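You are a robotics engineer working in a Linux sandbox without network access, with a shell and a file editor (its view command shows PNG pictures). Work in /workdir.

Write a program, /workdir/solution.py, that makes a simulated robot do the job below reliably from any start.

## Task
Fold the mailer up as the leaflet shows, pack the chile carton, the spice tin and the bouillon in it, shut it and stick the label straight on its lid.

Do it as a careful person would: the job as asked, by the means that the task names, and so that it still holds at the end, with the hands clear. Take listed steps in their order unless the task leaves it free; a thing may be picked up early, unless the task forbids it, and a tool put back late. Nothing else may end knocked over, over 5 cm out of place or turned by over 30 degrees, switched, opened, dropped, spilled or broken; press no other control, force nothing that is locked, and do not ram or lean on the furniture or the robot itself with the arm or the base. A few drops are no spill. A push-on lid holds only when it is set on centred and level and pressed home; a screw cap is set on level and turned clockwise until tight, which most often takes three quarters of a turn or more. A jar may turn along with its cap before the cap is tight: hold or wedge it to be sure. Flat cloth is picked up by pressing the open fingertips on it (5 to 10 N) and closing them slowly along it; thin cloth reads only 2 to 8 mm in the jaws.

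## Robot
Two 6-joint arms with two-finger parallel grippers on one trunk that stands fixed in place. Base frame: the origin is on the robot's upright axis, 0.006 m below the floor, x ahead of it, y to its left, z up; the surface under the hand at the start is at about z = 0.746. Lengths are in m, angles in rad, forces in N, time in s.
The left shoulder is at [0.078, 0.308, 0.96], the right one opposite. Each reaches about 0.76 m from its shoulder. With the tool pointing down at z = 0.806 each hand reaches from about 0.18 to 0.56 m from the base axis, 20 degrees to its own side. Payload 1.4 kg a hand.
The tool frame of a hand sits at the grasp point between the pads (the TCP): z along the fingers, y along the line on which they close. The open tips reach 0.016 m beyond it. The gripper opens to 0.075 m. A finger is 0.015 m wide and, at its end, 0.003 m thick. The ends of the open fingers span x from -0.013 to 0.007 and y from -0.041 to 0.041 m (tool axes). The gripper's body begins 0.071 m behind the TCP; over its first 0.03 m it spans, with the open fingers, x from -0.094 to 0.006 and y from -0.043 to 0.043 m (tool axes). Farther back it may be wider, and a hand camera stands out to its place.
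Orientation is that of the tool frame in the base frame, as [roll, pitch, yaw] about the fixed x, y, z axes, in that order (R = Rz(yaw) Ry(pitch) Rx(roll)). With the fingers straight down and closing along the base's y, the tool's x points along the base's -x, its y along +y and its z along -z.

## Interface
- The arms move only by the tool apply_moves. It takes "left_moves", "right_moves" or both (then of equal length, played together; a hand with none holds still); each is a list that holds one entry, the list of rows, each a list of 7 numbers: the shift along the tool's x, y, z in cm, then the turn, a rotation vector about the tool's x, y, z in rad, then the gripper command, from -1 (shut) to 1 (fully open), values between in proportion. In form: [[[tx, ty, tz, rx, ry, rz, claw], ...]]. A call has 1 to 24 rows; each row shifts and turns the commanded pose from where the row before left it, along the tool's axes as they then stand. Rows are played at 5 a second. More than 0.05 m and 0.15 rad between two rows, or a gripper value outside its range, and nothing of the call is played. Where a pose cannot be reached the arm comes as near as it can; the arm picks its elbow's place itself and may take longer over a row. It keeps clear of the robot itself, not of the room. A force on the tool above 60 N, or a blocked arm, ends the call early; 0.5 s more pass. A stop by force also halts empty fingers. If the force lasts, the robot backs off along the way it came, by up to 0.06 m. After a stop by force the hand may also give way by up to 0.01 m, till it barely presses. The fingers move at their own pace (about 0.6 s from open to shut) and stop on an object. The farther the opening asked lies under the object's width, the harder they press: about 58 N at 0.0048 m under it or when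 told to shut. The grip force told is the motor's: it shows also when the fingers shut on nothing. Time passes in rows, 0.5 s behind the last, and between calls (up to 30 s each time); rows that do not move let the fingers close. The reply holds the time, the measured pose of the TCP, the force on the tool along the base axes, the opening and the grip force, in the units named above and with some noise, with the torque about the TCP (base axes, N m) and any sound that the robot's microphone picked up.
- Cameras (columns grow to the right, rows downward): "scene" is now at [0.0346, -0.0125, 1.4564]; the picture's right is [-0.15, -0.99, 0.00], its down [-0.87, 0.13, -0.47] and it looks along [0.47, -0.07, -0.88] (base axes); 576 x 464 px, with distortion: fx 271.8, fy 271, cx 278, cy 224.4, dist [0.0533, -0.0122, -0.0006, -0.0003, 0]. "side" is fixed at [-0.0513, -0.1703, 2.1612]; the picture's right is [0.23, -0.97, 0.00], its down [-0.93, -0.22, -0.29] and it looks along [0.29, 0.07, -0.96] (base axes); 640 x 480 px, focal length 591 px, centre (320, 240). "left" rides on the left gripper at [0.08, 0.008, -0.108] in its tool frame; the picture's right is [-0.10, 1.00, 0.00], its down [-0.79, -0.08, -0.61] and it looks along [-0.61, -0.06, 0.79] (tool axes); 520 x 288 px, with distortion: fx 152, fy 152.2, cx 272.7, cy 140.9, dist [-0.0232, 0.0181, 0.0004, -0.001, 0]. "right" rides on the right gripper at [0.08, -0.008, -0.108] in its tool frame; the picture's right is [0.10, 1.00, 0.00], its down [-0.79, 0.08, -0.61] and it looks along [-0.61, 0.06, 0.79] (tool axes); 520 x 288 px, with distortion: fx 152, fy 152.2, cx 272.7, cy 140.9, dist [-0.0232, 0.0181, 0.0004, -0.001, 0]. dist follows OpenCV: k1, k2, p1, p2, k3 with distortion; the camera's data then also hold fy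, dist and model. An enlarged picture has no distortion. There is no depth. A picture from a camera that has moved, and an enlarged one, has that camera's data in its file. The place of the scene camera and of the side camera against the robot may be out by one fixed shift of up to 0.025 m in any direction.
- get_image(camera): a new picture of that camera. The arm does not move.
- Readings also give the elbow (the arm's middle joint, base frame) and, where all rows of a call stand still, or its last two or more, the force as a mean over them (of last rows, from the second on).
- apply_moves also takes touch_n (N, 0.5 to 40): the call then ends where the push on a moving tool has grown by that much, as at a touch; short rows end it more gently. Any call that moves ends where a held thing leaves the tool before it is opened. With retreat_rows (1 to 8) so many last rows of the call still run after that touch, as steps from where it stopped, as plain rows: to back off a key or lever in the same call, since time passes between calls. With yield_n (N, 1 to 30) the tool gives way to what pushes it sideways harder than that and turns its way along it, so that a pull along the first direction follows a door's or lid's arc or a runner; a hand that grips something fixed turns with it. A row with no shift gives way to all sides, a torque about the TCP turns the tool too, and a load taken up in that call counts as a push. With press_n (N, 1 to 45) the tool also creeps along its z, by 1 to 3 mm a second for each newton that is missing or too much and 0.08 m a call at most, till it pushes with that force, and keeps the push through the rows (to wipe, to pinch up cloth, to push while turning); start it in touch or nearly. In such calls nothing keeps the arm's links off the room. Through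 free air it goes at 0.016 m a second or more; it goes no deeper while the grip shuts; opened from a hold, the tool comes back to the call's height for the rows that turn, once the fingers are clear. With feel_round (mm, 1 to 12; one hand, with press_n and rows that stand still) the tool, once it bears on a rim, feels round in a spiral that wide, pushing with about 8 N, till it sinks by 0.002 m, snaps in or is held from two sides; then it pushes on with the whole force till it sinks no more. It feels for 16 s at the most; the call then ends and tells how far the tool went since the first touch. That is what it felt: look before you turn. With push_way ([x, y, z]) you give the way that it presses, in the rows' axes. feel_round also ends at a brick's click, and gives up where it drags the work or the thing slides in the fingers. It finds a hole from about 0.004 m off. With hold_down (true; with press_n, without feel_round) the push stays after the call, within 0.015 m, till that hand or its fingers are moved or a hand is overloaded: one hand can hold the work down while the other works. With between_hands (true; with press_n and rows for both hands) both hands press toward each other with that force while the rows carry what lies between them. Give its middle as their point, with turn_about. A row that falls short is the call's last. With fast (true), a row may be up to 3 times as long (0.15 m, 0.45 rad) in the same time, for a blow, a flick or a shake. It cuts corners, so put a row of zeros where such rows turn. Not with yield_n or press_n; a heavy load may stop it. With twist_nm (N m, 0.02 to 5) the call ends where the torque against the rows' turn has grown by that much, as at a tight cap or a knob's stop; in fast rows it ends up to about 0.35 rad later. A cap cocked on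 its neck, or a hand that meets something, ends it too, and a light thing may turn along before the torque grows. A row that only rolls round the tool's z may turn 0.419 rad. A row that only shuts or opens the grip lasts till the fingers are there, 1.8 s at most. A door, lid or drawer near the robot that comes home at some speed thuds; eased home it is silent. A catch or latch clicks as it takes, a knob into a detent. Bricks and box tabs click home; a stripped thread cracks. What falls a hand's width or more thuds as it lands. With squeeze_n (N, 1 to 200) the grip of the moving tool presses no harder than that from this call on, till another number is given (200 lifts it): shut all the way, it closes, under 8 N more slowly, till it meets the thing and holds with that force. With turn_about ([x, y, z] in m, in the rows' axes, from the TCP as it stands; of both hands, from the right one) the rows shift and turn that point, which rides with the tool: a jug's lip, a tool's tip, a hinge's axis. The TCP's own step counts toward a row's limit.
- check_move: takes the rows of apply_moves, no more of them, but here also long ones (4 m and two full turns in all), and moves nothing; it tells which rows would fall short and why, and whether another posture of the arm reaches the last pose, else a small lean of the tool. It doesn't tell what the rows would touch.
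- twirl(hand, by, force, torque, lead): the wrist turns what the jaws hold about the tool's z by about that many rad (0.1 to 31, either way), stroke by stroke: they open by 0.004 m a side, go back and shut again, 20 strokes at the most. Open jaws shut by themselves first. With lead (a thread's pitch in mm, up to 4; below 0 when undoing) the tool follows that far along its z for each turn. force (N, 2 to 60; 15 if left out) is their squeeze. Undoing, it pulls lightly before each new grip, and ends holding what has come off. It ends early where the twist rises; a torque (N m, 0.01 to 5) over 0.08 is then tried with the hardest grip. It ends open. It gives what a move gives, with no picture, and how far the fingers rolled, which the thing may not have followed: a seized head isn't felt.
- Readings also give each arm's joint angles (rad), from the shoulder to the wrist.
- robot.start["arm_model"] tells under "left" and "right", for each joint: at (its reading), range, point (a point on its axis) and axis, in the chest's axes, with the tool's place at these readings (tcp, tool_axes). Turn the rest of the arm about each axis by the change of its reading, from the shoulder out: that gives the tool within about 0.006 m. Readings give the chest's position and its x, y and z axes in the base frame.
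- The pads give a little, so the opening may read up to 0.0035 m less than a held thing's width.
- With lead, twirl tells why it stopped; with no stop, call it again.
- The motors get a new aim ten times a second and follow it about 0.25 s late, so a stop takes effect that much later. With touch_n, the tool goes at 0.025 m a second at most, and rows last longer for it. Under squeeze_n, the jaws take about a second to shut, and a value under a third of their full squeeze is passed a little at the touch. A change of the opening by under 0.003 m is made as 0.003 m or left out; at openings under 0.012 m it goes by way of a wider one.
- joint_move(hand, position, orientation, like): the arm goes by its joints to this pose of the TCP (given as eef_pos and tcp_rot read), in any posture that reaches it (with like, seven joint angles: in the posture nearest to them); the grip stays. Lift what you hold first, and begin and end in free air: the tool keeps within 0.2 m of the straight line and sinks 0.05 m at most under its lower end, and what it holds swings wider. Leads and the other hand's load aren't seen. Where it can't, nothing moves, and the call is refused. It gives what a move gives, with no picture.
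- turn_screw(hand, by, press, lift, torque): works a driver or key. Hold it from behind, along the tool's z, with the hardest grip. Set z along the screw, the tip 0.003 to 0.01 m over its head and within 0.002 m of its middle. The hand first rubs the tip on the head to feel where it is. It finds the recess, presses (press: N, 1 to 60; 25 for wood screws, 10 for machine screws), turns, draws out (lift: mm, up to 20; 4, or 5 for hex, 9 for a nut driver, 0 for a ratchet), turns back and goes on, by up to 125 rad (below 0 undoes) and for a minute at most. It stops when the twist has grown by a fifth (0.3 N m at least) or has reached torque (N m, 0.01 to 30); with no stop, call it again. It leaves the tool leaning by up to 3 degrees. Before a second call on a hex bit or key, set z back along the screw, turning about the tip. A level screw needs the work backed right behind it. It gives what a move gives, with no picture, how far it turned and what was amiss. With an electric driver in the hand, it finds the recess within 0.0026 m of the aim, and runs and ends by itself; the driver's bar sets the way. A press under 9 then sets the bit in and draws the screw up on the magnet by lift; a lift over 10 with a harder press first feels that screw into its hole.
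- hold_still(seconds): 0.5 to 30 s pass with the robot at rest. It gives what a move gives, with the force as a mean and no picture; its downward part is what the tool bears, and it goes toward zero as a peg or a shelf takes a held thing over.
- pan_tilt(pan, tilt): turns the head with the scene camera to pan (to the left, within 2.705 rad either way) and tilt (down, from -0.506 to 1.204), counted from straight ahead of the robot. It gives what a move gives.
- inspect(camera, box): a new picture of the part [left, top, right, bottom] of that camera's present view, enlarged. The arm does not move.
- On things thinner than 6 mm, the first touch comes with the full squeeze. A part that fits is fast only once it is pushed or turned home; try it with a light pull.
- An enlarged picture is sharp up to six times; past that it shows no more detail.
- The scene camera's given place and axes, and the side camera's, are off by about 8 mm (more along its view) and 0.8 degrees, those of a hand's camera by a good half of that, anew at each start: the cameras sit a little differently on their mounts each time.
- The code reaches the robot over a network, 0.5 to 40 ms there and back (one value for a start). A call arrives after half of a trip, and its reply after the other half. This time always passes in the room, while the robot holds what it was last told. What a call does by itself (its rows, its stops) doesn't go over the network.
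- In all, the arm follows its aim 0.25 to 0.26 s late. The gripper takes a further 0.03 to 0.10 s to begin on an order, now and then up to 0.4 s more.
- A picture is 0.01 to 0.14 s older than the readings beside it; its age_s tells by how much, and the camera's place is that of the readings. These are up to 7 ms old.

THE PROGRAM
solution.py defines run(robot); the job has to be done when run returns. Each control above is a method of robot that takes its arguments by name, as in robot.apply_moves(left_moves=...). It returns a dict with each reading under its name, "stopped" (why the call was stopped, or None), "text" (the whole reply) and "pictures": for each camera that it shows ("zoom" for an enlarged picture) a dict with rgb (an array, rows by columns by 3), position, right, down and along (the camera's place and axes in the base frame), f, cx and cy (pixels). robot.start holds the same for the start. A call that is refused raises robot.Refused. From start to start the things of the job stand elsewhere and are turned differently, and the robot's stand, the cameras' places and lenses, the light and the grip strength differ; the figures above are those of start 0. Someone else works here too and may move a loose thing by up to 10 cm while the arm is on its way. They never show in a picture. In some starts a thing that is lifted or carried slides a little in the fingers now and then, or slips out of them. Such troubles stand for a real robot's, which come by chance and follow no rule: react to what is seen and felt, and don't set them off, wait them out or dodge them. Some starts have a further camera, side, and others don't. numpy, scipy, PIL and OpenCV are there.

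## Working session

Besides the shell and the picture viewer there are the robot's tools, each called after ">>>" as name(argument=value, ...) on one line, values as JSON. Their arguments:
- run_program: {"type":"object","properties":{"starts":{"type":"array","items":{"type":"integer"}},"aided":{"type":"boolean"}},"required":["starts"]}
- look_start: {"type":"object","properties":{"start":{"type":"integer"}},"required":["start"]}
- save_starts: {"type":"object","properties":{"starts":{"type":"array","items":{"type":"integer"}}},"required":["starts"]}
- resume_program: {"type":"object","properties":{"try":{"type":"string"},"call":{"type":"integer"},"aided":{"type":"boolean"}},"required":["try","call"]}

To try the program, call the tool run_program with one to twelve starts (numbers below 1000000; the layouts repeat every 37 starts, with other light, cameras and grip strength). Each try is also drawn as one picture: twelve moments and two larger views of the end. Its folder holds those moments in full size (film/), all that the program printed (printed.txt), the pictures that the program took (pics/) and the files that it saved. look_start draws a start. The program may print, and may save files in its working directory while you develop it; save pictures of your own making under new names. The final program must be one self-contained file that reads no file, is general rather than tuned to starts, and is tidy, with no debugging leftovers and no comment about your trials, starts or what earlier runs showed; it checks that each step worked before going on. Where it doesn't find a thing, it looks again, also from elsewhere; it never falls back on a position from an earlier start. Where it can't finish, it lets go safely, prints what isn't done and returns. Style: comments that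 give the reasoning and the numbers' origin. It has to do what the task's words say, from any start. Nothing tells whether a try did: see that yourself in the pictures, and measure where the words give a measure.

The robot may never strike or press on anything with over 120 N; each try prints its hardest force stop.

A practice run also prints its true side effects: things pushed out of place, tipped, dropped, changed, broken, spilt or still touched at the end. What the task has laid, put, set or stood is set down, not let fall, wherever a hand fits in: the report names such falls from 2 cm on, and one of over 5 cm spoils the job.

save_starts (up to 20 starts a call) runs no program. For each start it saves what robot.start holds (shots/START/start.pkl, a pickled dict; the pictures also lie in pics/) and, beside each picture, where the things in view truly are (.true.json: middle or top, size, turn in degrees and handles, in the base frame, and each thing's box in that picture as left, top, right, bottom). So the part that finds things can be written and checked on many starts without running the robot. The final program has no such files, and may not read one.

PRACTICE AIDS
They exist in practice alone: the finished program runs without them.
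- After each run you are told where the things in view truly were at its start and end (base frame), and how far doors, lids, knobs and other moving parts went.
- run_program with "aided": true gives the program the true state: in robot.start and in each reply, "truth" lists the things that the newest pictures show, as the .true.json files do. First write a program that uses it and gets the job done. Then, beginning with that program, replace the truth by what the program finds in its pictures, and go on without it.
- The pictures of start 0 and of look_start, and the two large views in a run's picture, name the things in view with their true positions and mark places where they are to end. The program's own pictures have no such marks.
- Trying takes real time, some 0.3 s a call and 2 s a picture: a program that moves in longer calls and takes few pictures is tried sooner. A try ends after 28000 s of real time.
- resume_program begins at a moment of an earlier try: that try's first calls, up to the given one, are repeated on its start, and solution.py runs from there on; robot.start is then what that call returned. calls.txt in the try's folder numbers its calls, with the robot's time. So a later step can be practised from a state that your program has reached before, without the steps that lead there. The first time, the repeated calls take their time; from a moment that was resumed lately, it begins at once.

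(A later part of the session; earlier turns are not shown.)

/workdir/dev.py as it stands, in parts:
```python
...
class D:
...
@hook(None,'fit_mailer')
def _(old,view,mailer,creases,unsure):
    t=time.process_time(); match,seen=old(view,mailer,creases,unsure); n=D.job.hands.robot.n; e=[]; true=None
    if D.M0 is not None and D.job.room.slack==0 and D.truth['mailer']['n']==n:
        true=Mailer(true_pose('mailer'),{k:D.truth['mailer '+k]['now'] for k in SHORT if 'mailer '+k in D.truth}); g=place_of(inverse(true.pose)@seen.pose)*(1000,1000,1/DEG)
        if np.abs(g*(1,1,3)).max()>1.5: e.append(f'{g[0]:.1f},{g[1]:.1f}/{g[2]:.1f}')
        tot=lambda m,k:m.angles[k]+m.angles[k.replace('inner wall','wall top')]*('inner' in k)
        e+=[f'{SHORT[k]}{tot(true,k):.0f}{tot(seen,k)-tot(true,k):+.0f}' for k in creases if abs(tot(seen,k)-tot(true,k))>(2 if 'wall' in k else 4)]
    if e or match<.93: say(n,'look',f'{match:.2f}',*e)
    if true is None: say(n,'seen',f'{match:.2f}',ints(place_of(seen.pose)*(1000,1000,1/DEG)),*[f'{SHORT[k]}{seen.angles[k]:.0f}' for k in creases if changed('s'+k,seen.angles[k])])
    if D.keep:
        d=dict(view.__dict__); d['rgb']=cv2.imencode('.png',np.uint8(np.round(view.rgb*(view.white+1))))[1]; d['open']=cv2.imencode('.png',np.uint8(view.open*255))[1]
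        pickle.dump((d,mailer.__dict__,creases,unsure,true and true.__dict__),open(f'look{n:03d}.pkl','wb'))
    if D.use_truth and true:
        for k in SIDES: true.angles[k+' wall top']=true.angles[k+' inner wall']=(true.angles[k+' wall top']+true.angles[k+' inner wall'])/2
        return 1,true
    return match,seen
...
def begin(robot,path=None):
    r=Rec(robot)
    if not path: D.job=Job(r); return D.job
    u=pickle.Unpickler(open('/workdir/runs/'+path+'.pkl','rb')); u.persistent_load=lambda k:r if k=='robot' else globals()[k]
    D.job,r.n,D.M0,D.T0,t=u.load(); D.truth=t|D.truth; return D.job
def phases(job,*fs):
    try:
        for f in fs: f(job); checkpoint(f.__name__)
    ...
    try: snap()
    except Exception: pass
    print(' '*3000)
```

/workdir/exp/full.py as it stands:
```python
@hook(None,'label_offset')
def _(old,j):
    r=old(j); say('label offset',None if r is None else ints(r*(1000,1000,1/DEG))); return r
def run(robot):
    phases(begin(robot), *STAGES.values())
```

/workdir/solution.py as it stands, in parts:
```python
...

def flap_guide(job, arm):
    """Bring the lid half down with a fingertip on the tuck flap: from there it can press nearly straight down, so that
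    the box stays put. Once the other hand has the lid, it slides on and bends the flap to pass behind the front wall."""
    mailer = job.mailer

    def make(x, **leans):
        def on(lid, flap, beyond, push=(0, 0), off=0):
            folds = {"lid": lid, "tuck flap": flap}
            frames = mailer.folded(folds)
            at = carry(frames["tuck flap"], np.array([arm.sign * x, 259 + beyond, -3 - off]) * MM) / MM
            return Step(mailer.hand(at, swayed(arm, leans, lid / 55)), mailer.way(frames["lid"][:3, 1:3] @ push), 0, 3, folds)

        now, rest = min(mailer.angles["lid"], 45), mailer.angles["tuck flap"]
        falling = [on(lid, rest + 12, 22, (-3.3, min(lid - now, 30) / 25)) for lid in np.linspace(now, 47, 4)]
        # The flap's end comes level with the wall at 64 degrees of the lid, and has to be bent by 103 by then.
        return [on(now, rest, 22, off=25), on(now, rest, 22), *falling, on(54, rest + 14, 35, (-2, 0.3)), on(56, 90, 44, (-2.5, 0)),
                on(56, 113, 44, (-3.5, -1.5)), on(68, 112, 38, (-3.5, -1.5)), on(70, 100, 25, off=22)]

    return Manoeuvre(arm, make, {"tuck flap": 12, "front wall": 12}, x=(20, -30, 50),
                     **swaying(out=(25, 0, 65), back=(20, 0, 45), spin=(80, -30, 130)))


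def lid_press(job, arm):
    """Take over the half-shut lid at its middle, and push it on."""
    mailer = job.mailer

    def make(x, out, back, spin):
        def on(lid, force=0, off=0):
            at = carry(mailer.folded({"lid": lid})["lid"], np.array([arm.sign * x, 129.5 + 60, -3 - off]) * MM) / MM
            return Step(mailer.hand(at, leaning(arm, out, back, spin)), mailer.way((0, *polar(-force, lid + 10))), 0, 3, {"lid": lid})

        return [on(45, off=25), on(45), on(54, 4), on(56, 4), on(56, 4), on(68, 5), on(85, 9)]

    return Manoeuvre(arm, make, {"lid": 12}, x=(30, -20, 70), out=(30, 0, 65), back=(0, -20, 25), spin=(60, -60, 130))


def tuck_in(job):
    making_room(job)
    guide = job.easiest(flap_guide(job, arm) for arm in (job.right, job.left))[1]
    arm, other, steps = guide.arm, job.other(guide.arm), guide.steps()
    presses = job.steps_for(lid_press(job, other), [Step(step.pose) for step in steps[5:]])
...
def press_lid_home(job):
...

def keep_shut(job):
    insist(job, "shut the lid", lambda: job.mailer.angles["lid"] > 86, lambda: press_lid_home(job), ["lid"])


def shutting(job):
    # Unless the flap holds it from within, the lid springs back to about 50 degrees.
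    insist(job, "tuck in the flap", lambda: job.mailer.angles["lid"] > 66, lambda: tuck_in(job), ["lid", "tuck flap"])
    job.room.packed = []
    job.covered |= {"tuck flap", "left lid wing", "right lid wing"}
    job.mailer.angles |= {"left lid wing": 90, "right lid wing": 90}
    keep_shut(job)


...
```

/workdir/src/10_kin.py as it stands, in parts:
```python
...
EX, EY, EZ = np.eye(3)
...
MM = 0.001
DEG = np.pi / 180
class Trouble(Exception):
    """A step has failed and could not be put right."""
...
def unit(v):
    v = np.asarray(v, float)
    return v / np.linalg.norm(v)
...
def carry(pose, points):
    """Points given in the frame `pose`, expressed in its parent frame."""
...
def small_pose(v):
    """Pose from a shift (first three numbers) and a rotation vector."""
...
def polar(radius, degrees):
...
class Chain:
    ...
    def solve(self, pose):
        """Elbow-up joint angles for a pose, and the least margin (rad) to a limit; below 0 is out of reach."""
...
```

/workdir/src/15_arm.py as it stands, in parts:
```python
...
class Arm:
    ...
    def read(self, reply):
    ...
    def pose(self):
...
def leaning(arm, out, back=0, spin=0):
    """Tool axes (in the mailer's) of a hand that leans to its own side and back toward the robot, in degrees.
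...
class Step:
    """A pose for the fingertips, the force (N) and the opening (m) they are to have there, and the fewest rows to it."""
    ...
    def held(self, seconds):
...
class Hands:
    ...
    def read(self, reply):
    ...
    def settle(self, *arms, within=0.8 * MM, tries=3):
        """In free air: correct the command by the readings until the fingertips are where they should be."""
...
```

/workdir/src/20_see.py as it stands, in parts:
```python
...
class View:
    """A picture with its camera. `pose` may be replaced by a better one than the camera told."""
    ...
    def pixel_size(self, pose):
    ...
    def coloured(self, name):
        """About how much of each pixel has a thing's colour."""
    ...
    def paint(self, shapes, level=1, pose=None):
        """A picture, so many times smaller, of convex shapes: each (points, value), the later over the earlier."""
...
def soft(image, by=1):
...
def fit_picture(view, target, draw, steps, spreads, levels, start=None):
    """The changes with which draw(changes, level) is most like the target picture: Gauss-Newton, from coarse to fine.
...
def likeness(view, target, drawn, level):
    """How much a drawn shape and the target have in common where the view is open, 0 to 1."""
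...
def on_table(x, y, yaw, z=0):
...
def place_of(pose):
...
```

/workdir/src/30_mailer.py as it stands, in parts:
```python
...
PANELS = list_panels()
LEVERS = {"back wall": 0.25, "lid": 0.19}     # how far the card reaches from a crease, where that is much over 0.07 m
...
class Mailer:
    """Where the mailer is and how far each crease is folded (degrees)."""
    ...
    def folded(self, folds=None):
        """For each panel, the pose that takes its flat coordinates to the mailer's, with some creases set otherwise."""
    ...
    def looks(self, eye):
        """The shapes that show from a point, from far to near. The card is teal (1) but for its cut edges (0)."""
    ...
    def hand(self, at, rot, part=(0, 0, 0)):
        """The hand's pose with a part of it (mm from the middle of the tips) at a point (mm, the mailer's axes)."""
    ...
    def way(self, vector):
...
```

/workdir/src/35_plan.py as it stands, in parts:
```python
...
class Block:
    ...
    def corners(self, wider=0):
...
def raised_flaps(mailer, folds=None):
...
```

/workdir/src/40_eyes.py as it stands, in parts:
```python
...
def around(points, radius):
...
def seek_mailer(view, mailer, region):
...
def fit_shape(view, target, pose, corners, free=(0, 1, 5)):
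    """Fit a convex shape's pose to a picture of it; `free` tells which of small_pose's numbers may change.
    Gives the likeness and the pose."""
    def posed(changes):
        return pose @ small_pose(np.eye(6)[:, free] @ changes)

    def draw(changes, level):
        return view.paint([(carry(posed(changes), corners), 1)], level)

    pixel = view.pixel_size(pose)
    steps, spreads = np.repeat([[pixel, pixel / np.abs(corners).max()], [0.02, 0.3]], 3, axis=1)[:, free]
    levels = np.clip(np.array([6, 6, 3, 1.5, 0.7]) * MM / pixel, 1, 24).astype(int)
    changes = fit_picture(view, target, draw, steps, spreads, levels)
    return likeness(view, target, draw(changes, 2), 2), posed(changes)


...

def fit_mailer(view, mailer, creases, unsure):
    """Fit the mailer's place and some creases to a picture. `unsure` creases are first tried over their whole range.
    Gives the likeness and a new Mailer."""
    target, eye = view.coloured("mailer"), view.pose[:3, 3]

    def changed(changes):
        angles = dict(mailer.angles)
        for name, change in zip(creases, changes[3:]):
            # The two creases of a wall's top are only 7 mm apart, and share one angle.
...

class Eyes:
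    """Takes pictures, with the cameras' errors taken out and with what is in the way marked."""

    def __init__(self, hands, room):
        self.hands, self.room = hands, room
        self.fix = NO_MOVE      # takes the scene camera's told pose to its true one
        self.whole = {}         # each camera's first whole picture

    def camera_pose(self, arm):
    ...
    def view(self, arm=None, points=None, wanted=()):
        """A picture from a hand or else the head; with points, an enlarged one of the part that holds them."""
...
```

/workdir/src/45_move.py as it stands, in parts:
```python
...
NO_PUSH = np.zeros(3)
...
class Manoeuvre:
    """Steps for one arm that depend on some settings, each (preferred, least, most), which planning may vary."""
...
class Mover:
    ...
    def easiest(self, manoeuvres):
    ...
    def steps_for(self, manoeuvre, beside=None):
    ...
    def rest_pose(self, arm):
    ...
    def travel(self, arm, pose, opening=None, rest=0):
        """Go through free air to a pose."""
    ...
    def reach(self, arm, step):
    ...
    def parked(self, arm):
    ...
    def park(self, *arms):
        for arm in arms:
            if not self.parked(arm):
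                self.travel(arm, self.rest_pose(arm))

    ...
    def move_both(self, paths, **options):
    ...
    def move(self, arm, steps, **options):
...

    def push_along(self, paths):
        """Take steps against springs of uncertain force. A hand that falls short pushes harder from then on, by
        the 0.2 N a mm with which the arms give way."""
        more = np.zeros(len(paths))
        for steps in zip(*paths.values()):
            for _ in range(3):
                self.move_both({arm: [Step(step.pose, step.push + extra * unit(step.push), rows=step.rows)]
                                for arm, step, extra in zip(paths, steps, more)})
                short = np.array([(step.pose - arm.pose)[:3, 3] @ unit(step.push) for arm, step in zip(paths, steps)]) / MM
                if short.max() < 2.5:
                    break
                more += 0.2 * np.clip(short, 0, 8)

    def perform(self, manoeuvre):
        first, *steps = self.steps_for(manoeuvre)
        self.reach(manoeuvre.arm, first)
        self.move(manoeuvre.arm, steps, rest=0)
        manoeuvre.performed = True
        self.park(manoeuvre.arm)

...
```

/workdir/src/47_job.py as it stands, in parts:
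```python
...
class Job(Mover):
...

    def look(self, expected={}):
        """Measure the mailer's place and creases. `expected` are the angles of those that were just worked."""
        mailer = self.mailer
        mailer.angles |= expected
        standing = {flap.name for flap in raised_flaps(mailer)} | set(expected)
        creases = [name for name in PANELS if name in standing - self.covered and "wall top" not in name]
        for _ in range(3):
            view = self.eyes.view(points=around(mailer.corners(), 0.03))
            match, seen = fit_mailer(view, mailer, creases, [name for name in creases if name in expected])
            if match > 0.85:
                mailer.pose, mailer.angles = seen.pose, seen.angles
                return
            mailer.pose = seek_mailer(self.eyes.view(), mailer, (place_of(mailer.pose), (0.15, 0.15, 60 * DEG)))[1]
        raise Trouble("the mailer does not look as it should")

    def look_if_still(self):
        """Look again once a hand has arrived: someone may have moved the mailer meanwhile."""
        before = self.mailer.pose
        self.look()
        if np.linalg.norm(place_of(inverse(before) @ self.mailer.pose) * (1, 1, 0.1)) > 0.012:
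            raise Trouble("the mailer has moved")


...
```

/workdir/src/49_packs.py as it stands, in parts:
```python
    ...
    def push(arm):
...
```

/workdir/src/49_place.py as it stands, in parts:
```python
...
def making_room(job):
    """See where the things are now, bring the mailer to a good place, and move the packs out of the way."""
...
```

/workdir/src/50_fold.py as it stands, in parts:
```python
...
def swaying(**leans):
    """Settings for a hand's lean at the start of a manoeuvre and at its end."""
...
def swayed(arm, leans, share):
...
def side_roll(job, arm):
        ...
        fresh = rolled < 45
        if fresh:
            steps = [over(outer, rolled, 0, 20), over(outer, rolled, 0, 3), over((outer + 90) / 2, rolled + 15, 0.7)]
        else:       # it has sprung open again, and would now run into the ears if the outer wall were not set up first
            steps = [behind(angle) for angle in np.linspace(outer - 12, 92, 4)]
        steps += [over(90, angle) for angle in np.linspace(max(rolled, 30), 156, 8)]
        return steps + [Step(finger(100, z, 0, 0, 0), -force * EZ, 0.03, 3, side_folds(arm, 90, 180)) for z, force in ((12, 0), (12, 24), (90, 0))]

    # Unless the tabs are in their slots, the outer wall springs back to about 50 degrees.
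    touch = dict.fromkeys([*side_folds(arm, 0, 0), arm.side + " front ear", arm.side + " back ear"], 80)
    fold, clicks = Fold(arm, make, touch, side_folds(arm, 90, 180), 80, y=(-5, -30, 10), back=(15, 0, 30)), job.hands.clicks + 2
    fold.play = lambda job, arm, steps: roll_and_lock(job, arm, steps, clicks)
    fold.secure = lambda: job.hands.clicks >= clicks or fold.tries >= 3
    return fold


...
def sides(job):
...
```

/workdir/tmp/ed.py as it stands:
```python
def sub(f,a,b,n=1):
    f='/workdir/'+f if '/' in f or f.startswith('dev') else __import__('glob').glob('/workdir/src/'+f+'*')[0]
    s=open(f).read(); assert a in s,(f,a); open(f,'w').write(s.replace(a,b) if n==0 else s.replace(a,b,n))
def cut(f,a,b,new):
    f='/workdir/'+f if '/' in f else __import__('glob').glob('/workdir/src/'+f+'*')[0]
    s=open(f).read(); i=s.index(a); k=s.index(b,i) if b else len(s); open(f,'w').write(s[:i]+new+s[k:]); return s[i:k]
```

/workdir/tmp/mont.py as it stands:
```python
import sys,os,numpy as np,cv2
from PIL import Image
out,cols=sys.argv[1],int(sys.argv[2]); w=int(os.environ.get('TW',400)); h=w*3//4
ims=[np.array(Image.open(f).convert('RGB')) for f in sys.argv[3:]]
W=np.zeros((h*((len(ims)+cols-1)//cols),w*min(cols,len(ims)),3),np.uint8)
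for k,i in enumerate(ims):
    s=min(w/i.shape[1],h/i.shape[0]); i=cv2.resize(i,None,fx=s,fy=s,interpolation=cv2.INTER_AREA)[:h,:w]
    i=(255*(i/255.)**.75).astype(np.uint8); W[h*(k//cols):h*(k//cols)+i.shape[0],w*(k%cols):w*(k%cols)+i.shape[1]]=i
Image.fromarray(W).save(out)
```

>>> resume_program(try="060_start31", call=444, aided=true)

```text
start 31: the program ran to its end; ended at 1149 s after 83 calls; force stops 0; side effects: none; picture: runs/062_start31/film.png
truly, at the start (base frame, m): mailer middle [0.431, -0.006, 0.738], turned -78.0 degrees; chile carton middle [0.421, 0.431, 0.745], turned -58.0 degrees; mailer inside top [0.435, -0.005, 0.739], turned -78.0 degrees; spice tin middle [0.374, 0.313, 0.745], turned -20.0 degrees; bouillon middle [0.228, -0.37, 0.744], turned -90.0 degrees; label middle [0.389, -0.405, 0.811], turned -94.0 degrees; mailer right front ear middle [0.362, -0.152, 0.738], turned to -0.0 degrees (shut 90.0, open 0.0); mailer right outer wall middle [0.458, -0.138, 0.738], turned to 0.0 degrees (shut 90.0, open 0.0); mailer right wall top middle [0.465, -0.172, 0.738], turned to 0.0 degrees (shut 90.0, open 0.0); mailer right inner wall middle [0.472, -0.206, 0.738], turned to 0.0 degrees (shut 90.0, open 0.0); mailer front wall middle [0.335, -0.025, 0.738], turned to 0.0 degrees (shut 90.0, open 0.0); mailer left front ear middle [0.31, 0.102, 0.738], turned to -0.0 degrees (shut 90.0, open 0.0); mailer left wall top middle [0.397, 0.161, 0.738], turned to 0.0 degrees (shut 90.0, open 0.0); mailer left inner wall middle [0.39, 0.194, 0.738], turned to 0.0 degrees (shut 90.0, open 0.0); mailer left outer wall middle [0.404, 0.126, 0.738], turned to 0.0 degrees (shut 90.0, open 0.0); mailer right back ear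 middle [0.552, -0.114, 0.738], turned to 0.0 degrees (shut 90.0, open 0.0)
truly, at the end (base frame, m): mailer middle [0.417, 0.019, 0.738], turned -86.0 degrees; chile carton middle [0.415, 0.075, 0.748], turned -176.0 degrees; mailer inside top [0.421, 0.019, 0.739], turned -86.0 degrees; spice tin middle [0.421, 0.016, 0.748], turned 2.0 degrees; bouillon middle [0.418, -0.042, 0.747], turned 6.0 degrees; label middle [0.389, -0.405, 0.811], turned -94.0 degrees; label feeder middle [0.422, -0.408, 0.774], turned -94.0 degrees; mailer left wall top middle [0.411, 0.119, 0.802], turned to 80.2 degrees (shut 90.0, open 0.0); mailer left lid wing middle [0.406, 0.111, 0.806], turned to 88.4 degrees (shut 90.0, open 0.0); mailer left outer wall middle [0.411, 0.122, 0.77], turned to 89.6 degrees (shut 90.0, open 0.0); mailer left inner wall middle [0.411, 0.115, 0.771], turned to 99.0 degrees (shut 90.0, open 0.0); mailer right wall top middle [0.424, -0.081, 0.802], turned to 79.7 degrees (shut 90.0, open 0.0); mailer right lid wing middle [0.418, -0.074, 0.806], turned to 88.4 degrees (shut 90.0, open 0.0); mailer tuck flap middle [0.339, 0.014, 0.84], turned to 51.1 degrees (shut 90.0, open 0.0); mailer right outer wall middle [0.424, -0.084, 0.77], turned to 89.7 degrees (shut 90.0, open 0.0); mailer right inner wall middle [0.424, -0.077, 0.771], turned to 99.5 degrees (shut 90.0, open 0.0)
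truly, parts that move: mailer right front ear turns from 90 (shut) to 0 (open) degrees: -0 at the start, -0 to 89.6 on the way, 89.6 at the end; mailer right outer wall turns from 90 (shut) to 0 (open) degrees: 0 at the start, 0 to 89.7 on the way, 89.7 at the end; mailer right wall top turns from 90 (shut) to 0 (open) degrees: 0 at the start, 0 to 79.7 on the way, 79.7 at the end; mailer right inner wall turns from 90 (shut) to 0 (open) degrees: 0 at the start, 0 to 99.7 on the way, 99.5 at the end; mailer front wall turns from 90 (shut) to 0 (open) degrees: 0 at the start, 0 to 91.2 on the way, 91.2 at the end; mailer left front ear turns from 90 (shut) to 0 (open) degrees: -0 at the start, -0 to -0 on the way, -0 at the end; mailer left wall top turns from 90 (shut) to 0 (open) degrees: 0 at the start, 0 to 80.2 on the way, 80.2 at the end; mailer left inner wall turns from 90 (shut) to 0 (open) degrees: 0 at the start, 0 to 99.1 on the way, 99 at the end
```

```bash
cd /workdir && W=150 ./lg 31 444 | grep -v "travel |\s*$" | sed 's/ \(CAR\|TIN\|BOU\)[-0-9,\/]*//g' | head -120; ls runs/062_start31/*.png
```

```text
445 recheck label feeder None True 1.00 err 0,2,0/-0
place 41,0,-88
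446 by_front_wall travel | MAI407,21,738/-91/0 LAB389,-405,811/-94/0 FEE422,-408,774/-94/0 F
447 by_front_wall l-25,-67,36 e-4,-3,1 f0,0,2 |
448 by_front_wall l-25,-67,36 e1,0,1 f0,0,1 w2.6/34 | MAI408,20,738/-90/0
449 by_front_wall l-24,-67,37 e-2,-3,-3 f0,2,10 w2.6/33 |
452 play r44,69,224 e0,-1,-2 f0,-1,1 |
453 play r44,69,224 e0,0,-2 f1,0,1 w2.3/30 |
456 play r99,35,210 e1,0,2 f-1,2,-2 | tuck61
464 attempt r147,26,165 e2,2,-1 f0,0,-1 | lid-1.4 Rw83
466 insist l-25,-68,122 e5,5,3 f0,0,0 |
469 recheck label feeder None True 0.99 err 0,2,0/-0
471 by_front_wall r51,-67,36 e5,-7,-5 f0,0,2 |
472 by_front_wall r51,-67,36 e2,-1,-4 f1,0,3 w2.3/35 | MAI407,20,738/-90/0
473 by_front_wall r53,-68,32 e3,1,-2 f1,-2,22 w2.3/33 |
478 attempt l-148,28,165 e0,-1,1 f0,0,-2 | MAI408,20,738/-90/0 lid-7 Lw83
479 attempt travel | lid-1.4
480 insist r53,-67,117 e-4,6,3 f0,-1,-1 |
== lid_flaps call 482 t1044 cpu17
483 recheck label feeder None True 0.99 err 0,2,0/-0
489 tuck_in r20,-49,143 e3,3,5 f-2,1,2 | lid47 tuck68 Lw88 Rw88
491 tuck_in l-30,26,108 e-2,1,0 f1,4,0 |
493 tuck_in r20,-67,120 e4,1,6 f0,0,2 l-30,20,101 e-4,-1,-2 f2,5,1 | lid56
494 tuck_in r20,-67,120 e4,2,5 f1,-1,3 l-30,20,101 e-4,-1,-2 f1,5,2 |
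495 tuck_in r20,-67,120 e5,2,5 f0,-1,3 l-30,20,101 e-4,-1,-2 f2,5,2 |
496 tuck_in r20,-68,101 e5,1,2 f1,-2,4 l-30,18,99 e-5,-5,-6 f1,4,0 | lid64 tuck82
497 tuck_in r20,-52,93 e0,-3,4 f3,-9,4 l-30,18,99 e-4,-5,-5 f1,4,2 | MAI414,20,738/-88/0 lid
498 tuck_in r20,-52,93 e-1,2,6 f2,-6,2 l-30,18,99 e-3,-4,-5 f1,4,1 | MAI417,19,738/-86/0
499 tuck_in r20,-57,74 e-3,5,16 f2,-8,6 l-30,12,88 e-3,2,2 f0,4,5 | lid70 tuck93
500 tuck_in r20,-57,74 e-3,5,16 f2,-8,7 l-30,12,88 e-3,2,2 f0,4,5 |
502 tuck_in r20,-84,87 e-3,1,7 f-2,1,-1 | tuck64
503 tuck_in l-30,7,71 e-4,1,-2 f0,0,10 | lid86 tuck59
504 insist r20,-84,117 e-5,3,11 f0,1,-1 |
505 insist travel | tuck56
506 insist l-30,7,101 e-1,4,4 f0,0,-1 | lid58
508 look 0.96 lid58+11 tuck55-31 Lw88-4 Rw88-6
512 press_lid_home l0,-50,120 e1,0,0 f0,0,-1 | lid65 tuck51
518 press_lid_home l0,-50,120 e0,1,1 f-1,0,-2 |
travel strain press_lid_home l 47,47,0
524 press_lid_home l0,-50,120 e1,1,2 f0,0,-1 |
travel strain press_lid_home l 47,47,0
FAIL Trouble('could not shut the lid') phases:2620 shutting:2340 keep_shut:2331 insist:1356
runs/062_start31/film.png
runs/062_start31/s01.png
runs/062_start31/s02.png
runs/062_start31/s03.png
```

```bash
cd /workdir && python3 tmp/mont.py tmp/m.png 3 runs/062_start31/s0[123].png; W=260 ./lg 31 497 500 | sed 's/ \(CAR\|TIN\|BOU\)[-0-9,\/]*//g'
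```

```text
497 tuck_in r20,-52,93 e0,-3,4 f3,-9,4 l-30,18,99 e-4,-5,-5 f1,4,2 | MAI414,20,738/-88/0 lid67 tuck96
498 tuck_in r20,-52,93 e-1,2,6 f2,-6,2 l-30,18,99 e-3,-4,-5 f1,4,1 | MAI417,19,738/-86/0
499 tuck_in r20,-57,74 e-3,5,16 f2,-8,6 l-30,12,88 e-3,2,2 f0,4,5 | lid70 tuck93
500 tuck_in r20,-57,74 e-3,5,16 f2,-8,7 l-30,12,88 e-3,2,2 f0,4,5 |
```

View /workdir/tmp/m.png

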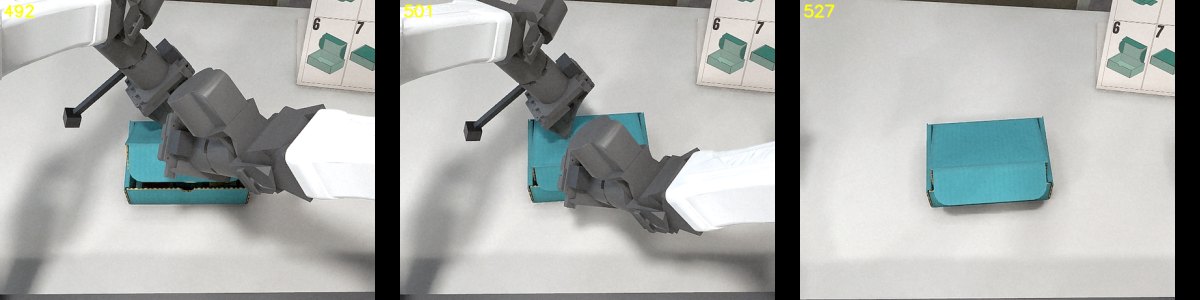

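```bash
cd /workdir
cat src/20_see.py; cat tmp/off.py | head -40
```

```text
# ------------------------------------------------------------------ pictures

# Hue and its spread (degrees) and the usual saturation of the coloured things.
COLOURS = {"mailer": (184, 34, 0.53), "chile carton": (4, 22, 0.62), "spice tin": (108, 34, 0.4), "bouillon": (46, 18, 0.75)}


class View:
    """A picture with its camera. `pose` may be replaced by a better one than the camera told."""

    def __init__(self, picture, white=None):
        # The brightest tenth of a picture is the pale table top: scaling that to 1 takes out exposure and colour cast.
        colours = picture["rgb"][::3, ::3].reshape(-1, 3).astype(float)
        self.white = np.median(colours[colours.sum(1) >= np.percentile(colours.sum(1), 90)], axis=0) if white is None else white
        self.rgb = (picture["rgb"] / (self.white + 1)).astype(np.float32)
        axes = np.column_stack([picture[key] for key in ("right", "down", "along")])
        self.told = frame(Rotation.from_matrix(axes).as_matrix(), picture["position"])
        self.pose = self.told
        self.focal = np.array([picture["f"], picture.get("fy", picture["f"])])
        self.centre = np.array([picture["cx"], picture["cy"]]) - 0.5     # pixel centres lie at halves
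        self.dist = np.array(picture.get("dist", np.zeros(5)), float)
        self.size = np.array(self.rgb.shape[1::-1])
        self.open = np.ones(self.rgb.shape[:2], np.float32)      # 0 where something is in the way

    def project(self, points, pose=None):
        """Pixels of points; those behind or far beside the camera fall outside the picture."""
        local = carry(inverse(self.pose if pose is None else pose), points)
        depth = np.maximum(local[..., 2], 0.45 * np.hypot(local[..., 0], local[..., 1]) + 1e-9)
        x, y = local[..., 0] / depth, local[..., 1] / depth
        k1, k2, p1, p2, k3 = self.dist
        r2 = x * x + y * y
        gain = 1 + r2 * (k1 + r2 * (k2 + r2 * k3))
        bent = [x * gain + 2 * p1 * x * y + p2 * (r2 + 2 * x * x), y * gain + p1 * (r2 + 2 * y * y) + 2 * p2 * x * y]
        return np.stack(bent, -1) * self.focal + self.centre

    def ray(self, pixel):
        """A pixel's direction in the camera's axes, scaled to a depth of one."""
        flat = ((pixel - self.centre) / self.focal).reshape(1, 1, 2)
        return np.append(cv2.undistortPoints(flat, np.eye(3), self.dist), 1)

    def pixel_size(self, pose):
        return np.linalg.norm(self.pose[:3, 3] - pose[:3, 3]) / self.focal[0]

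    def shows(self, pixels, border=1):
        return np.all((pixels >= border) & (pixels <= self.size - 1 - border), axis=-1)

    def sample(self, pixels, image=None):
        """Bilinear values at a rows x columns x 2 array of pixels."""
        pixels = np.clip(pixels, -9, 9999).astype(np.float32)
        return cv2.remap(self.rgb if image is None else image, pixels[..., 0], pixels[..., 1], cv2.INTER_LINEAR)

    def coloured(self, name):
        """About how much of each pixel has a thing's colour."""
        hue, spread, usual = COLOURS[name]
        hues, saturation, light = cv2.split(cv2.cvtColor(cv2.GaussianBlur(self.rgb, None, 0.6), cv2.COLOR_RGB2HSV))
        saturation *= light / (light + 0.04)        # in the dark it is only noise
        return np.clip((saturation / usual - 0.24) / 0.34, 0, 1) * (np.abs(wrap(hues - hue, 360)) < spread)

    def shrunk(self, image, level):
        return cv2.resize(image, tuple(self.size // level), interpolation=cv2.INTER_AREA)

    def paint(self, shapes, level=1, pose=None):
        """A picture, so many times smaller, of convex shapes: each (points, value), the later over the earlier."""
        size = self.size // level * min(2 * level, 6)
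        pixels = (self.project(np.vstack([points for points, _ in shapes]), pose) + 0.5) * size / self.size - 0.5
        corners, first, image = np.int32(16 * pixels), 0, np.zeros(size[::-1], np.uint8)
        for points, value in shapes:
            cv2.fillConvexPoly(image, cv2.convexHull(corners[first:first + len(points)]), 255 * value, shift=4)
            first += len(points)
        return self.shrunk(image, level) * np.float32(1 / 255)


def soft(image, by=1):
    return cv2.GaussianBlur(image.astype(np.float32), None, by)


def filled(image, width):
    """A mask with its gaps (print, mostly) closed."""
    return cv2.morphologyEx(image, cv2.MORPH_CLOSE, cv2.getStructuringElement(cv2.MORPH_ELLIPSE, (width, width)))


def fit_picture(view, target, draw, steps, spreads, levels, start=None):
    """The changes with which draw(changes, level) is most like the target picture: Gauss-Newton, from coarse to fine.

    `steps` are changes that move an edge by about a pixel, `spreads` how large the changes are expected to be."""
    start = np.zeros(len(steps)) if start is None else start
    changes, firmness = start.copy(), 1 / np.square(spreads)
    for level in levels:
        weight, wanted = view.shrunk(view.open, level), view.shrunk(target * view.open, level)
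        nudges = np.diag(steps) * level
        slopes = np.array([soft(weight * (draw(changes + nudge, level) - draw(changes - nudge, level))).ravel()
                           / np.float32(2 * nudge.sum()) for nudge in nudges])
        normal = slopes @ slopes.T + np.diag(firmness)
        for _ in range(3):
            miss = soft(wanted - weight * draw(changes, level)).ravel()
            change = np.linalg.solve(normal + np.diag(0.3 / nudges.sum(0) ** 2), slopes @ miss - firmness * (changes - start))
            changes += np.clip(change, -2 * nudges.sum(0), 2 * nudges.sum(0))
    return changes


def likeness(view, target, drawn, level):
    """How much a drawn shape and the target have in common where the view is open, 0 to 1."""
    wanted, drawn = view.shrunk(target * view.open, level), drawn * view.shrunk(view.open, level)
    return np.minimum(wanted, drawn).sum() / (np.maximum(wanted, drawn).sum() + 1)


def on_table(x, y, yaw, z=0):
    return frame(turn(EZ, yaw), (x, y, z))


def place_of(pose):
    return np.array([*pose[:2, 3], np.arctan2(pose[1, 0], pose[0, 0])])


def best_place(view, marks, z, middle, spans, steps):
    """Try a thing at a grid of places (x, y, turn) on the table, then ever finer around the best few.

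    A mark is (points on the thing, a picture that is 1 where such points may lie). Gives the score, 0 to 1, and the pose."""
    def best_at(xs, ys, yaw):
        shifts = np.stack(np.meshgrid(xs, ys, z, indexing="ij"), -1).reshape(-1, 1, 3)
        shares = [view.sample(view.project(shifts + points @ turn(EZ, yaw).T), image).mean(1) for points, image in marks]
        scores = np.prod(shares, axis=0)
        return scores.max(), (*shifts[scores.argmax(), 0, :2], yaw)

    def best_for_each_turn(middle, spans, steps):
        xs, ys, yaws = (at + np.arange(-span, span + step / 2, step) for at, span, step in zip(middle, spans, steps))
        return [best_at(xs, ys, yaw) for yaw in yaws]

    places, steps = best_for_each_turn(middle, spans, steps), np.array(steps)
    for keep in (12, 2):
        places = [max(best_for_each_turn(place, steps, steps / 3)) for _, place in sorted(places)[-keep:]]
        steps = steps / 3
    score, place = max(places)
    return score, on_table(*place, z)


def grid_mm(xs, ys, zs=(0,)):
    return np.array([(x, y, z) for x in xs for y in ys for z in zs]) * MM


import glob,os,json
os.chdir('/workdir'); os.environ['OMP_NUM_THREADS']=os.environ['OPENBLAS_NUM_THREADS']='1'
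exec(compile(''.join(open(f).read() for f in sorted(glob.glob('src/[0-9]*.py'))+['dev.py']),'solution.py','exec'))
D.dry=True; D.keep=False
def ck(path):
    u=pickle.Unpickler(open('runs/'+path+'.pkl','rb')); u.persistent_load=lambda k:type('R',(),{'n':0})() if k=='robot' else globals()[k]
    D.job,n,D.M0,D.T0,D.truth=u.load(); return D.job
def pic(f):
    d=json.load(open(f[:-4]+'.json')); d['rgb']=np.array(Image.open(f).convert('RGB')); return d
def lookf(f):
    d,m,creases,unsure,true=pickle.load(open(f,'rb')); v=View.__new__(View); v.__dict__=d
    v.rgb=(cv2.imdecode(d['rgb'],1)/(v.white+1)).astype(np.float32); v.open=cv2.imdecode(d['open'],0)/np.float32(255)
    return v,Mailer(**m),creases,unsure,true and Mailer(**true)
def over(v,*masks):
    im=np.uint8(np.clip(v.rgb*210*(0.6+0.4*v.open[...,None]),0,255)).copy()
    for m,c in zip(masks,((255,0,0),(255,255,0),(0,0,255))): cv2.drawContours(im,cv2.findContours(np.uint8(m>.5),cv2.RETR_LIST,cv2.CHAIN_APPROX_NONE)[0],-1,c,1)
    return im
```

```bash
cd /workdir && grep -n "fit_picture\|likeness\|fit_mailer" src/*.py && cat > tmp/e1.py <<'E'
exec(open('tmp/ed.py').read())
cut('20','def fit_picture','def likeness','''def comparing(targets, draw, level):
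    """A function that tells how the pictures draw(view, changes, level) differ from the views' target pictures."""
    shrunk = [(view, view.shrunk(view.open, level), view.shrunk(target * view.open, level)) for view, target in targets.items()]
    return lambda changes: np.concatenate([soft(wanted - weight * draw(view, changes, level)).ravel() for view, weight, wanted in shrunk])


def fit_pictures(targets, draw, steps, spreads, levels, start=None):
    """The changes with which the drawn pictures are most like the targets: Gauss-Newton, from coarse to fine.

    `steps` are changes that move an edge by about a pixel, `spreads` how large the changes are expected to be."""
    start = np.zeros(len(steps)) if start is None else start
    changes, firmness = start.copy(), 1 / np.square(spreads)
    for level in levels:
        miss, nudges = comparing(targets, draw, level), np.diag(steps) * level
        slopes = np.array([(miss(changes - nudge) - miss(changes + nudge)) / np.float32(2 * nudge.sum()) for nudge in nudges])
        normal = slopes @ slopes.T + np.diag(firmness)
        for _ in range(3):
            change = np.linalg.solve(normal + np.diag(0.3 / nudges.sum(0) ** 2), slopes @ miss(changes) - firmness * (changes - start))
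            changes += np.clip(change, -2 * nudges.sum(0), 2 * nudges.sum(0))
    return changes


''')
sub('40','''    def draw(changes, level):
        return view.paint([(carry(posed''','''    def draw(view, changes, level):
        return view.paint([(carry(posed''')
sub('40','''fit_picture(view, target, draw, steps, spreads, levels)
    return likeness(view, target, draw(changes, 2), 2)''','''fit_pictures({view: target}, draw, steps, spreads, levels)
    return likeness(view, target, draw(view, changes, 2), 2)''')
cut('40','def fit_mailer','class Eyes','''def fit_mailer(views, mailer, creases, unsure):
    """Fit the mailer's place and some creases to pictures. `unsure` creases are first tried over their whole range.
    Gives the likeness in the first picture, and a new Mailer."""
    def changed(changes):
        angles = dict(mailer.angles)
        for name, change in zip(creases, changes[3:]):
            # The two creases of a wall's top are only 7 mm apart, and share one angle.
            for part in {name, name.replace("inner wall", "wall top")}:
                angles[part] += change
        return Mailer(mailer.pose @ on_table(*changes[:3]), angles)

    def draw(view, changes, level):
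        return view.paint(changed(changes).looks(view.pose[:3, 3]), level)

    first, targets = views[0], {view: view.coloured("mailer") for view in views}
    steps = first.pixel_size(mailer.pose) / np.array([1, 1, 0.2] + [DEG * LEVERS.get(name, 0.07) for name in creases])
    spreads = np.array([0.005, 0.005, 0.03] + [2] * len(creases))
    changes, miss = fit_pictures(targets, draw, steps, spreads, (12, 6)), comparing(targets, draw, 3)
    for name in unsure:
        index = 3 + creases.index(name)
        tried = np.tile(changes, (55, 1))
        tried[:-1, index] = np.linspace(-40 if "ear" in name else -5, 115, 54) - mailer.angles[name]
        # Teal against teal shows little: then the expected angle wins.
        changes = min(tried, key=lambda changes: np.sum(miss(changes) ** 2) * (1 + min(abs(changes[index]), 30) / 1500))
    changes = fit_pictures(targets, draw, steps, spreads, (6, 3, 2)[not unsure:], changes)
    return likeness(first, targets[first], draw(first, changes, 3), 3), changed(changes)


''')
cut('47','    def look(self','    def look_if_still','''    def look(self, expected={}):
        """Measure the mailer's place and creases. `expected` are the angles of those that were just worked.
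        From above alone, heights are uncertain: so parked hands also look, from the sides."""
        mailer = self.mailer
        mailer.angles |= expected
        standing = {flap.name for flap in raised_flaps(mailer)} | set(expected)
        creases = [name for name in PANELS if name in standing - self.covered and "wall top" not in name]
        unsure = [name for name in creases if name in expected or expected and "wing" in name]      # a touch will turn a wing
        cameras = [None] + [arm for arm in (self.left, self.right) if creases and self.parked(arm)]
        for _ in range(3):
            views = [self.eyes.view(camera, around(mailer.corners(), 0.03)) for camera in cameras]
            for view in views[1:]:
                view.open *= 0.6        # the hands' places are known less well
            match, seen = fit_mailer(views, mailer, creases, unsure)
            if match > 0.85:
                mailer.pose, mailer.angles = seen.pose, seen.angles
                return
            mailer.pose = seek_mailer(self.eyes.view(), mailer, (place_of(mailer.pose), (0.15, 0.15, 60 * DEG)))[1]
        raise Trouble("the mailer does not look as it should")

''')
sub('45','self.travel(arm, self.rest_pose(arm))','self.travel(arm, self.rest_pose(arm), rest=2)')
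cut('60','def flap_guide','def keep_shut','''def flap_guide(job, arm):
    """Bring the lid down with a fingertip that sticks to the tuck flap, bending that on the way. The flap's end comes
    level with the front wall at 64 degrees of the lid, and has to be bent by 103 by then to pass behind it."""
    mailer = job.mailer

    def make(x, **leans):
        def on(lid, flap, beyond, lid_moment=0.0, off=0):
            folds = {"lid": lid, "tuck flap": flap}
            panel = mailer.folded(folds)["tuck flap"]
            at = carry(panel, np.array([arm.sign * x, 259 + beyond, -3 - off]) * MM) / MM
            # The push that balances both creases (N m); the flap's takes about 0.005 a degree.
            square, (run, rise) = 0.005 * (flap - rest) / (beyond * MM) * (off == 0), polar(0.1295, flap)
            along = (lid_moment - square * (beyond * MM + run)) / rise
            return Step(mailer.hand(at, swayed(arm, leans, lid / 55)), mailer.way(panel[:3, :3] @ (0, along, square)), 0, 3, folds)

        now, rest = mailer.angles["lid"], mailer.angles["tuck flap"]
        half = max(now, 42)
        falling = [on(now + share * (half - now), rest + 9 + 5 * share, 28 + 12 * max(share, now / 60), 0.006 * min(share * (half - now), 30))
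                   for share in np.linspace(0, 1, 4)]
        return [on(now, rest, 28 + now / 5, off=25), *falling, on(46, 90, 40), on(51, 112, 40), on(60, 112, 40), on(70, 108, 39), on(72, 102, 30, off=22)]

    return Manoeuvre(arm, make, {"tuck flap": 12, "front wall": 12}, x=(15, -30, 45),
                     **swaying(out=(25, 0, 65), back=(20, 0, 45), spin=(80, -30, 130)))


def lid_hold(job, arm, x):
    """Press on the half-shut lid close by its crease, where that steadies the box but hardly moves the lid."""
    mailer = job.mailer

    def make(x, out, back, spin):
        def on(lid, force=0, off=0):
            at = carry(mailer.folded({"lid": lid})["lid"], np.array([x, 129.5 + 19, -3 - off]) * MM) / MM
            return Step(mailer.hand(at, leaning(arm, out, back, spin)), mailer.way((0, *polar(-force, lid + 5))), 0, 3, {"lid": lid})

        return [on(42, off=25), on(42), on(46, 6), on(51, 11), on(60, 12), on(70, 13)]

    return Manoeuvre(arm, make, {"lid": 12, "back wall": 12}, x=(x, x - 60, x + 60), out=(30, 0, 60), back=(0, -20, 25), spin=(60, -60, 130))


def lid_press(job, arm):
    """Press the lid's front edge down."""
    def make(x, out, back, spin):
        above, on, down, off = (job.mailer.hand((arm.sign * x, *at), leaning(arm, out, back, spin)) for at in (
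            (-42, 140), (-48, 85), (-50, 65), (-50, 140)))
        return [Step(above, opening=0), Step(on, -4 * EZ, rows=8, folds={"lid": 82}), Step(down, rows=6, folds={"lid": 92}),
                *Step(down, -11 * EZ, rows=3, folds={"lid": 92}).held(8), Step(down, NO_PUSH, rows=3, folds={"lid": 92}), Step(off, rows=5)]

    return Manoeuvre(arm, make, dict.fromkeys(PANELS, 15), x=(0, -10, 60), out=(10, 0, 50), back=(5, -10, 35), spin=(20, -60, 130))


def tuck_in(job):
    making_room(job)
    guide = job.easiest(flap_guide(job, arm) for arm in (job.right, job.left))[1]
    arm, other = guide.arm, job.other(guide.arm)
    job.reach(arm, guide.steps()[0])
    job.look_if_still()
    steps = guide.steps()
    holding = job.steps_for(lid_hold(job, other, arm.sign * guide.settings["x"]), [Step(step.pose) for step in steps[4:]])
    job.move(arm, steps[:1])
    job.hands.settle(arm)
    job.move(arm, steps[1:5])
    job.mailer.angles |= steps[4].folds
    job.reach(other, holding[0])
    job.steadying = other
    job.move(other, holding[1:2])
    job.push_along({arm: steps[5:-1], other: holding[2:]}, arm)
    job.move(arm, steps[-1:])
    job.mailer.angles |= steps[-1].folds
    job.perform(lid_press(job, arm))
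    job.mailer.angles |= {"lid": 91, "tuck flap": 90}


''')
sub('60','lambda: press_lid_home(job), ["lid"])','''
           lambda: job.perform(job.easiest(lid_press(job, arm) for arm in (job.left, job.right))[1]), ["lid"])''')
sub('60','> 86, \n','> 86,\n')
sub('60','["lid"] > 66','["lid"] > 76')
sub('60','to about 50 degrees','to about 60 degrees')
cut('45','    def push_along','    def perform','''    def push_along(self, paths, arm):
        """Take steps in which one arm works against a spring of uncertain force. Where it falls short it pushes
        harder from then on, by the 0.2 N a mm with which the arms give way."""
        more = 0
        for index, step in enumerate(paths[arm]):
            for _ in range(3):
                pushed = Step(step.pose, step.push + more * unit(step.push), rows=step.rows)
                self.move_both({mover: [steps[index]] for mover, steps in paths.items()} | {arm: [pushed]})
                short = (step.pose - arm.pose)[:3, 3] @ unit(step.push) / MM
                if short < 2.5:
                    break
                more += 0.2 * min(short, 6)

''')
s=open('dev.py').read()
s=s.replace("def _(old,view,mailer,creases,unsure):\n    t=time.process_time(); match,seen=old(view,mailer,creases,unsure); n=D.job.hands.robot.n;","def _(old,views,mailer,creases,unsure):\n    t=time.process_time(); match,seen=old(views,mailer,creases,unsure); n=D.job.hands.robot.n;")
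s=s.replace("D.truth['mailer']['n']==n:","D.truth['mailer']['n']>n-len(views):")
s=s.replace("""        d=dict(view.__dict__); d['rgb']=cv2.imencode('.png',np.uint8(np.round(view.rgb*(view.white+1))))[1]; d['open']=cv2.imencode('.png',np.uint8(view.open*255))[1]
""","""        d=[dict(view.__dict__,rgb=cv2.imencode('.png',np.uint8(np.round(view.rgb*(view.white+1))))[1],open=cv2.imencode('.png',np.uint8(view.open*255))[1]) for view in views]
""")
open('dev.py','w').write(s)
s=open('tmp/off.py').read()
s=s.replace("""v=View.__new__(View); v.__dict__=d
    v.rgb=(cv2.imdecode(d['rgb'],1)/(v.white+1)).astype(np.float32); v.open=cv2.imdecode(d['open'],0)/np.float32(255)
    return v,""","""vs=[]
    for d in d if isinstance(d,list) else [d]:
        v=View.__new__(View); v.__dict__=d; vs.append(v)
        v.rgb=(cv2.imdecode(d['rgb'],1)/(v.white+1)).astype(np.float32); v.open=cv2.imdecode(d['open'],0)/np.float32(255)
    return vs,""")
open('tmp/off.py','w').write(s)
E
python3 tmp/e1.py; cat > exp/k5.py <<'E'
exec(open('/workdir/exp/full.py').read())
def run(robot):
    j=begin(robot,'062_start31/lid_flaps')
    phases(j, shutting, labelling)
E
./dry "[31,6]" "[packed,lid_flaps,shutting]"; ./mk exp/k5.py; df -h /workdir | tail -1
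```

```text
src/20_see.py:81:def fit_picture(view, target, draw, steps, spreads, levels, start=None):
src/20_see.py:100:def likeness(view, target, drawn, level):
src/25_blank.py:64:    change = fit_picture(view, view.coloured("mailer"), lambda v, level: view.paint(shapes, level, guess @ small_pose(v)),
src/40_eyes.py:76:    Gives the likeness and the pose."""
src/40_eyes.py:86:    changes = fit_picture(view, target, draw, steps, spreads, levels)
src/40_eyes.py:87:    return likeness(view, target, draw(changes, 2), 2), posed(changes)
src/40_eyes.py:110:def fit_mailer(view, mailer, creases, unsure):
src/40_eyes.py:112:    Gives the likeness and a new Mailer."""
src/40_eyes.py:132:    changes = fit_picture(view, target, draw, steps, spreads, (12, 6))
src/40_eyes.py:138:    changes = fit_picture(view, target, draw, steps, spreads, (6, 3, 2)[not unsure:], changes)
src/40_eyes.py:139:    return likeness(view, target, draw(changes, 3), 3), changed(changes)
src/47_job.py:75:            match, seen = fit_mailer(view, mailer, creases, [name for name in creases if name in expected])
6 place 41,0,-88; at 41,0,-88 22s
31 place 41,0,-88; at 41,0,-88 18s
/dev/vda        252G  2.9G   79G   4% /
```

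```bash
cd /workdir && sed -n 62,67p src/25_blank.py && python3 - <<'E'
exec(open('tmp/ed.py').read())
sub('25','fit_picture(view, view.coloured("mailer"), lambda v, level: view.paint(shapes, level, guess @ small_pose(v)),\n','fit_pictures({view: view.coloured("mailer")}, lambda view, change, level: view.paint(shapes, level, guess @ small_pose(change)),\n ')
E
./mk exp/k5.py
```

```text
    guess, shapes = view.pose, [(carry(blank.pose, panel[3] + CARD / 2 * EZ), 1) for panel in PANELS.values()]
    pixel = np.repeat([view.pixel_size(blank.pose), 1 / view.focal[0]], 3)
    change = fit_picture(view, view.coloured("mailer"), lambda v, level: view.paint(shapes, level, guess @ small_pose(v)),
                         pixel, np.repeat([0.03, 0.06], 3), (24, 24, 12, 12, 6, 3))
    pull = np.array([8] * 3 + [3] * 3)       # a weak pull toward the guess, for views of a single edge
    for reach in (8, 4, 3):
```

>>> resume_program(try="062_start31", call=482, aided=true)

```text
start 31: the program ran to its end; ended at 1089 s after 34 calls; force stops 0; side effects: none; picture: runs/063_start31/film.png
truly, at the start (base frame, m): mailer middle [0.431, -0.006, 0.738], turned -78.0 degrees; chile carton middle [0.421, 0.431, 0.745], turned -58.0 degrees; mailer inside top [0.435, -0.005, 0.739], turned -78.0 degrees; spice tin middle [0.374, 0.313, 0.745], turned -20.0 degrees; bouillon middle [0.228, -0.37, 0.744], turned -90.0 degrees; label middle [0.389, -0.405, 0.811], turned -94.0 degrees; mailer right front ear middle [0.362, -0.152, 0.738], turned to -0.0 degrees (shut 90.0, open 0.0); mailer right outer wall middle [0.458, -0.138, 0.738], turned to 0.0 degrees (shut 90.0, open 0.0); mailer right wall top middle [0.465, -0.172, 0.738], turned to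 0.0 degrees (shut 90.0, open 0.0); mailer right inner wall middle [0.472, -0.206, 0.738], turned to 0.0 degrees (shut 90.0, open 0.0); mailer front wall middle [0.335, -0.025, 0.738], turned to 0.0 degrees (shut 90.0, open 0.0); mailer left front ear middle [0.31, 0.102, 0.738], turned to -0.0 degrees (shut 90.0, open 0.0); mailer left wall top middle [0.397, 0.161, 0.738], turned to 0.0 degrees (shut 90.0, open 0.0); mailer left inner wall middle [0.39, 0.194, 0.738], turned to 0.0 degrees (shut 90.0, open 0.0); mailer left outer wall middle [0.404, 0.126, 0.738], turned to 0.0 degrees (shut 90.0, open 0.0); mailer right back ear middle [0.552, -0.114, 0.738], turned to 0.0 degrees (shut 90.0, open 0.0)
truly, at the end (base frame, m): mailer middle [0.378, -0.011, 0.738], turned -66.0 degrees; chile carton middle [0.351, 0.039, 0.748], turned -155.0 degrees; mailer inside top [0.382, -0.01, 0.739], turned -66.0 degrees; spice tin middle [0.378, -0.016, 0.748], turned 22.0 degrees; bouillon middle [0.398, -0.074, 0.747], turned 30.0 degrees; label middle [0.389, -0.405, 0.811], turned -94.0 degrees; label feeder middle [0.422, -0.408, 0.774], turned -94.0 degrees; mailer left lid wing middle [0.366, 0.087, 0.862], turned to 83.1 degrees (shut 90.0, open 0.0); mailer left wall top middle [0.337, 0.08, 0.802], turned to 80.2 degrees (shut 90.0, open 0.0); mailer left outer wall middle [0.336, 0.083, 0.77], turned to 89.6 degrees (shut 90.0, open 0.0); mailer left inner wall middle [0.339, 0.077, 0.771], turned to 99.0 degrees (shut 90.0, open 0.0); mailer right wall top middle [0.419, -0.103, 0.802], turned to 79.7 degrees (shut 90.0, open 0.0); mailer right lid wing middle [0.444, -0.086, 0.862], turned to 82.4 degrees (shut 90.0, open 0.0); mailer left front ear middle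 [0.304, 0.065, 0.768], turned to 89.6 degrees (shut 90.0, open 0.0); mailer right outer wall middle [0.42, -0.106, 0.77], turned to 89.7 degrees (shut 90.0, open 0.0); mailer right inner wall middle [0.417, -0.099, 0.771], turned to 99.5 degrees (shut 90.0, open 0.0)
truly, parts that move: mailer right front ear turns from 90 (shut) to 0 (open) degrees: -0 at the start, -0 to 89.6 on the way, 89.6 at the end; mailer right outer wall turns from 90 (shut) to 0 (open) degrees: 0 at the start, 0 to 89.7 on the way, 89.7 at the end; mailer right wall top turns from 90 (shut) to 0 (open) degrees: 0 at the start, 0 to 79.7 on the way, 79.7 at the end; mailer right inner wall turns from 90 (shut) to 0 (open) degrees: 0 at the start, 0 to 99.7 on the way, 99.5 at the end; mailer front wall turns from 90 (shut) to 0 (open) degrees: 0 at the start, 0 to 90.2 on the way, 90.2 at the end; mailer left front ear turns from 90 (shut) to 0 (open) degrees: -0 at the start, -0 to 89.6 on the way, 89.6 at the end; mailer left wall top turns from 90 (shut) to 0 (open) degrees: 0 at the start, 0 to 80.2 on the way, 80.2 at the end; mailer left inner wall turns from 90 (shut) to 0 (open) degrees: 0 at the start, 0 to 99.1 on the way, 99 at the end
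```

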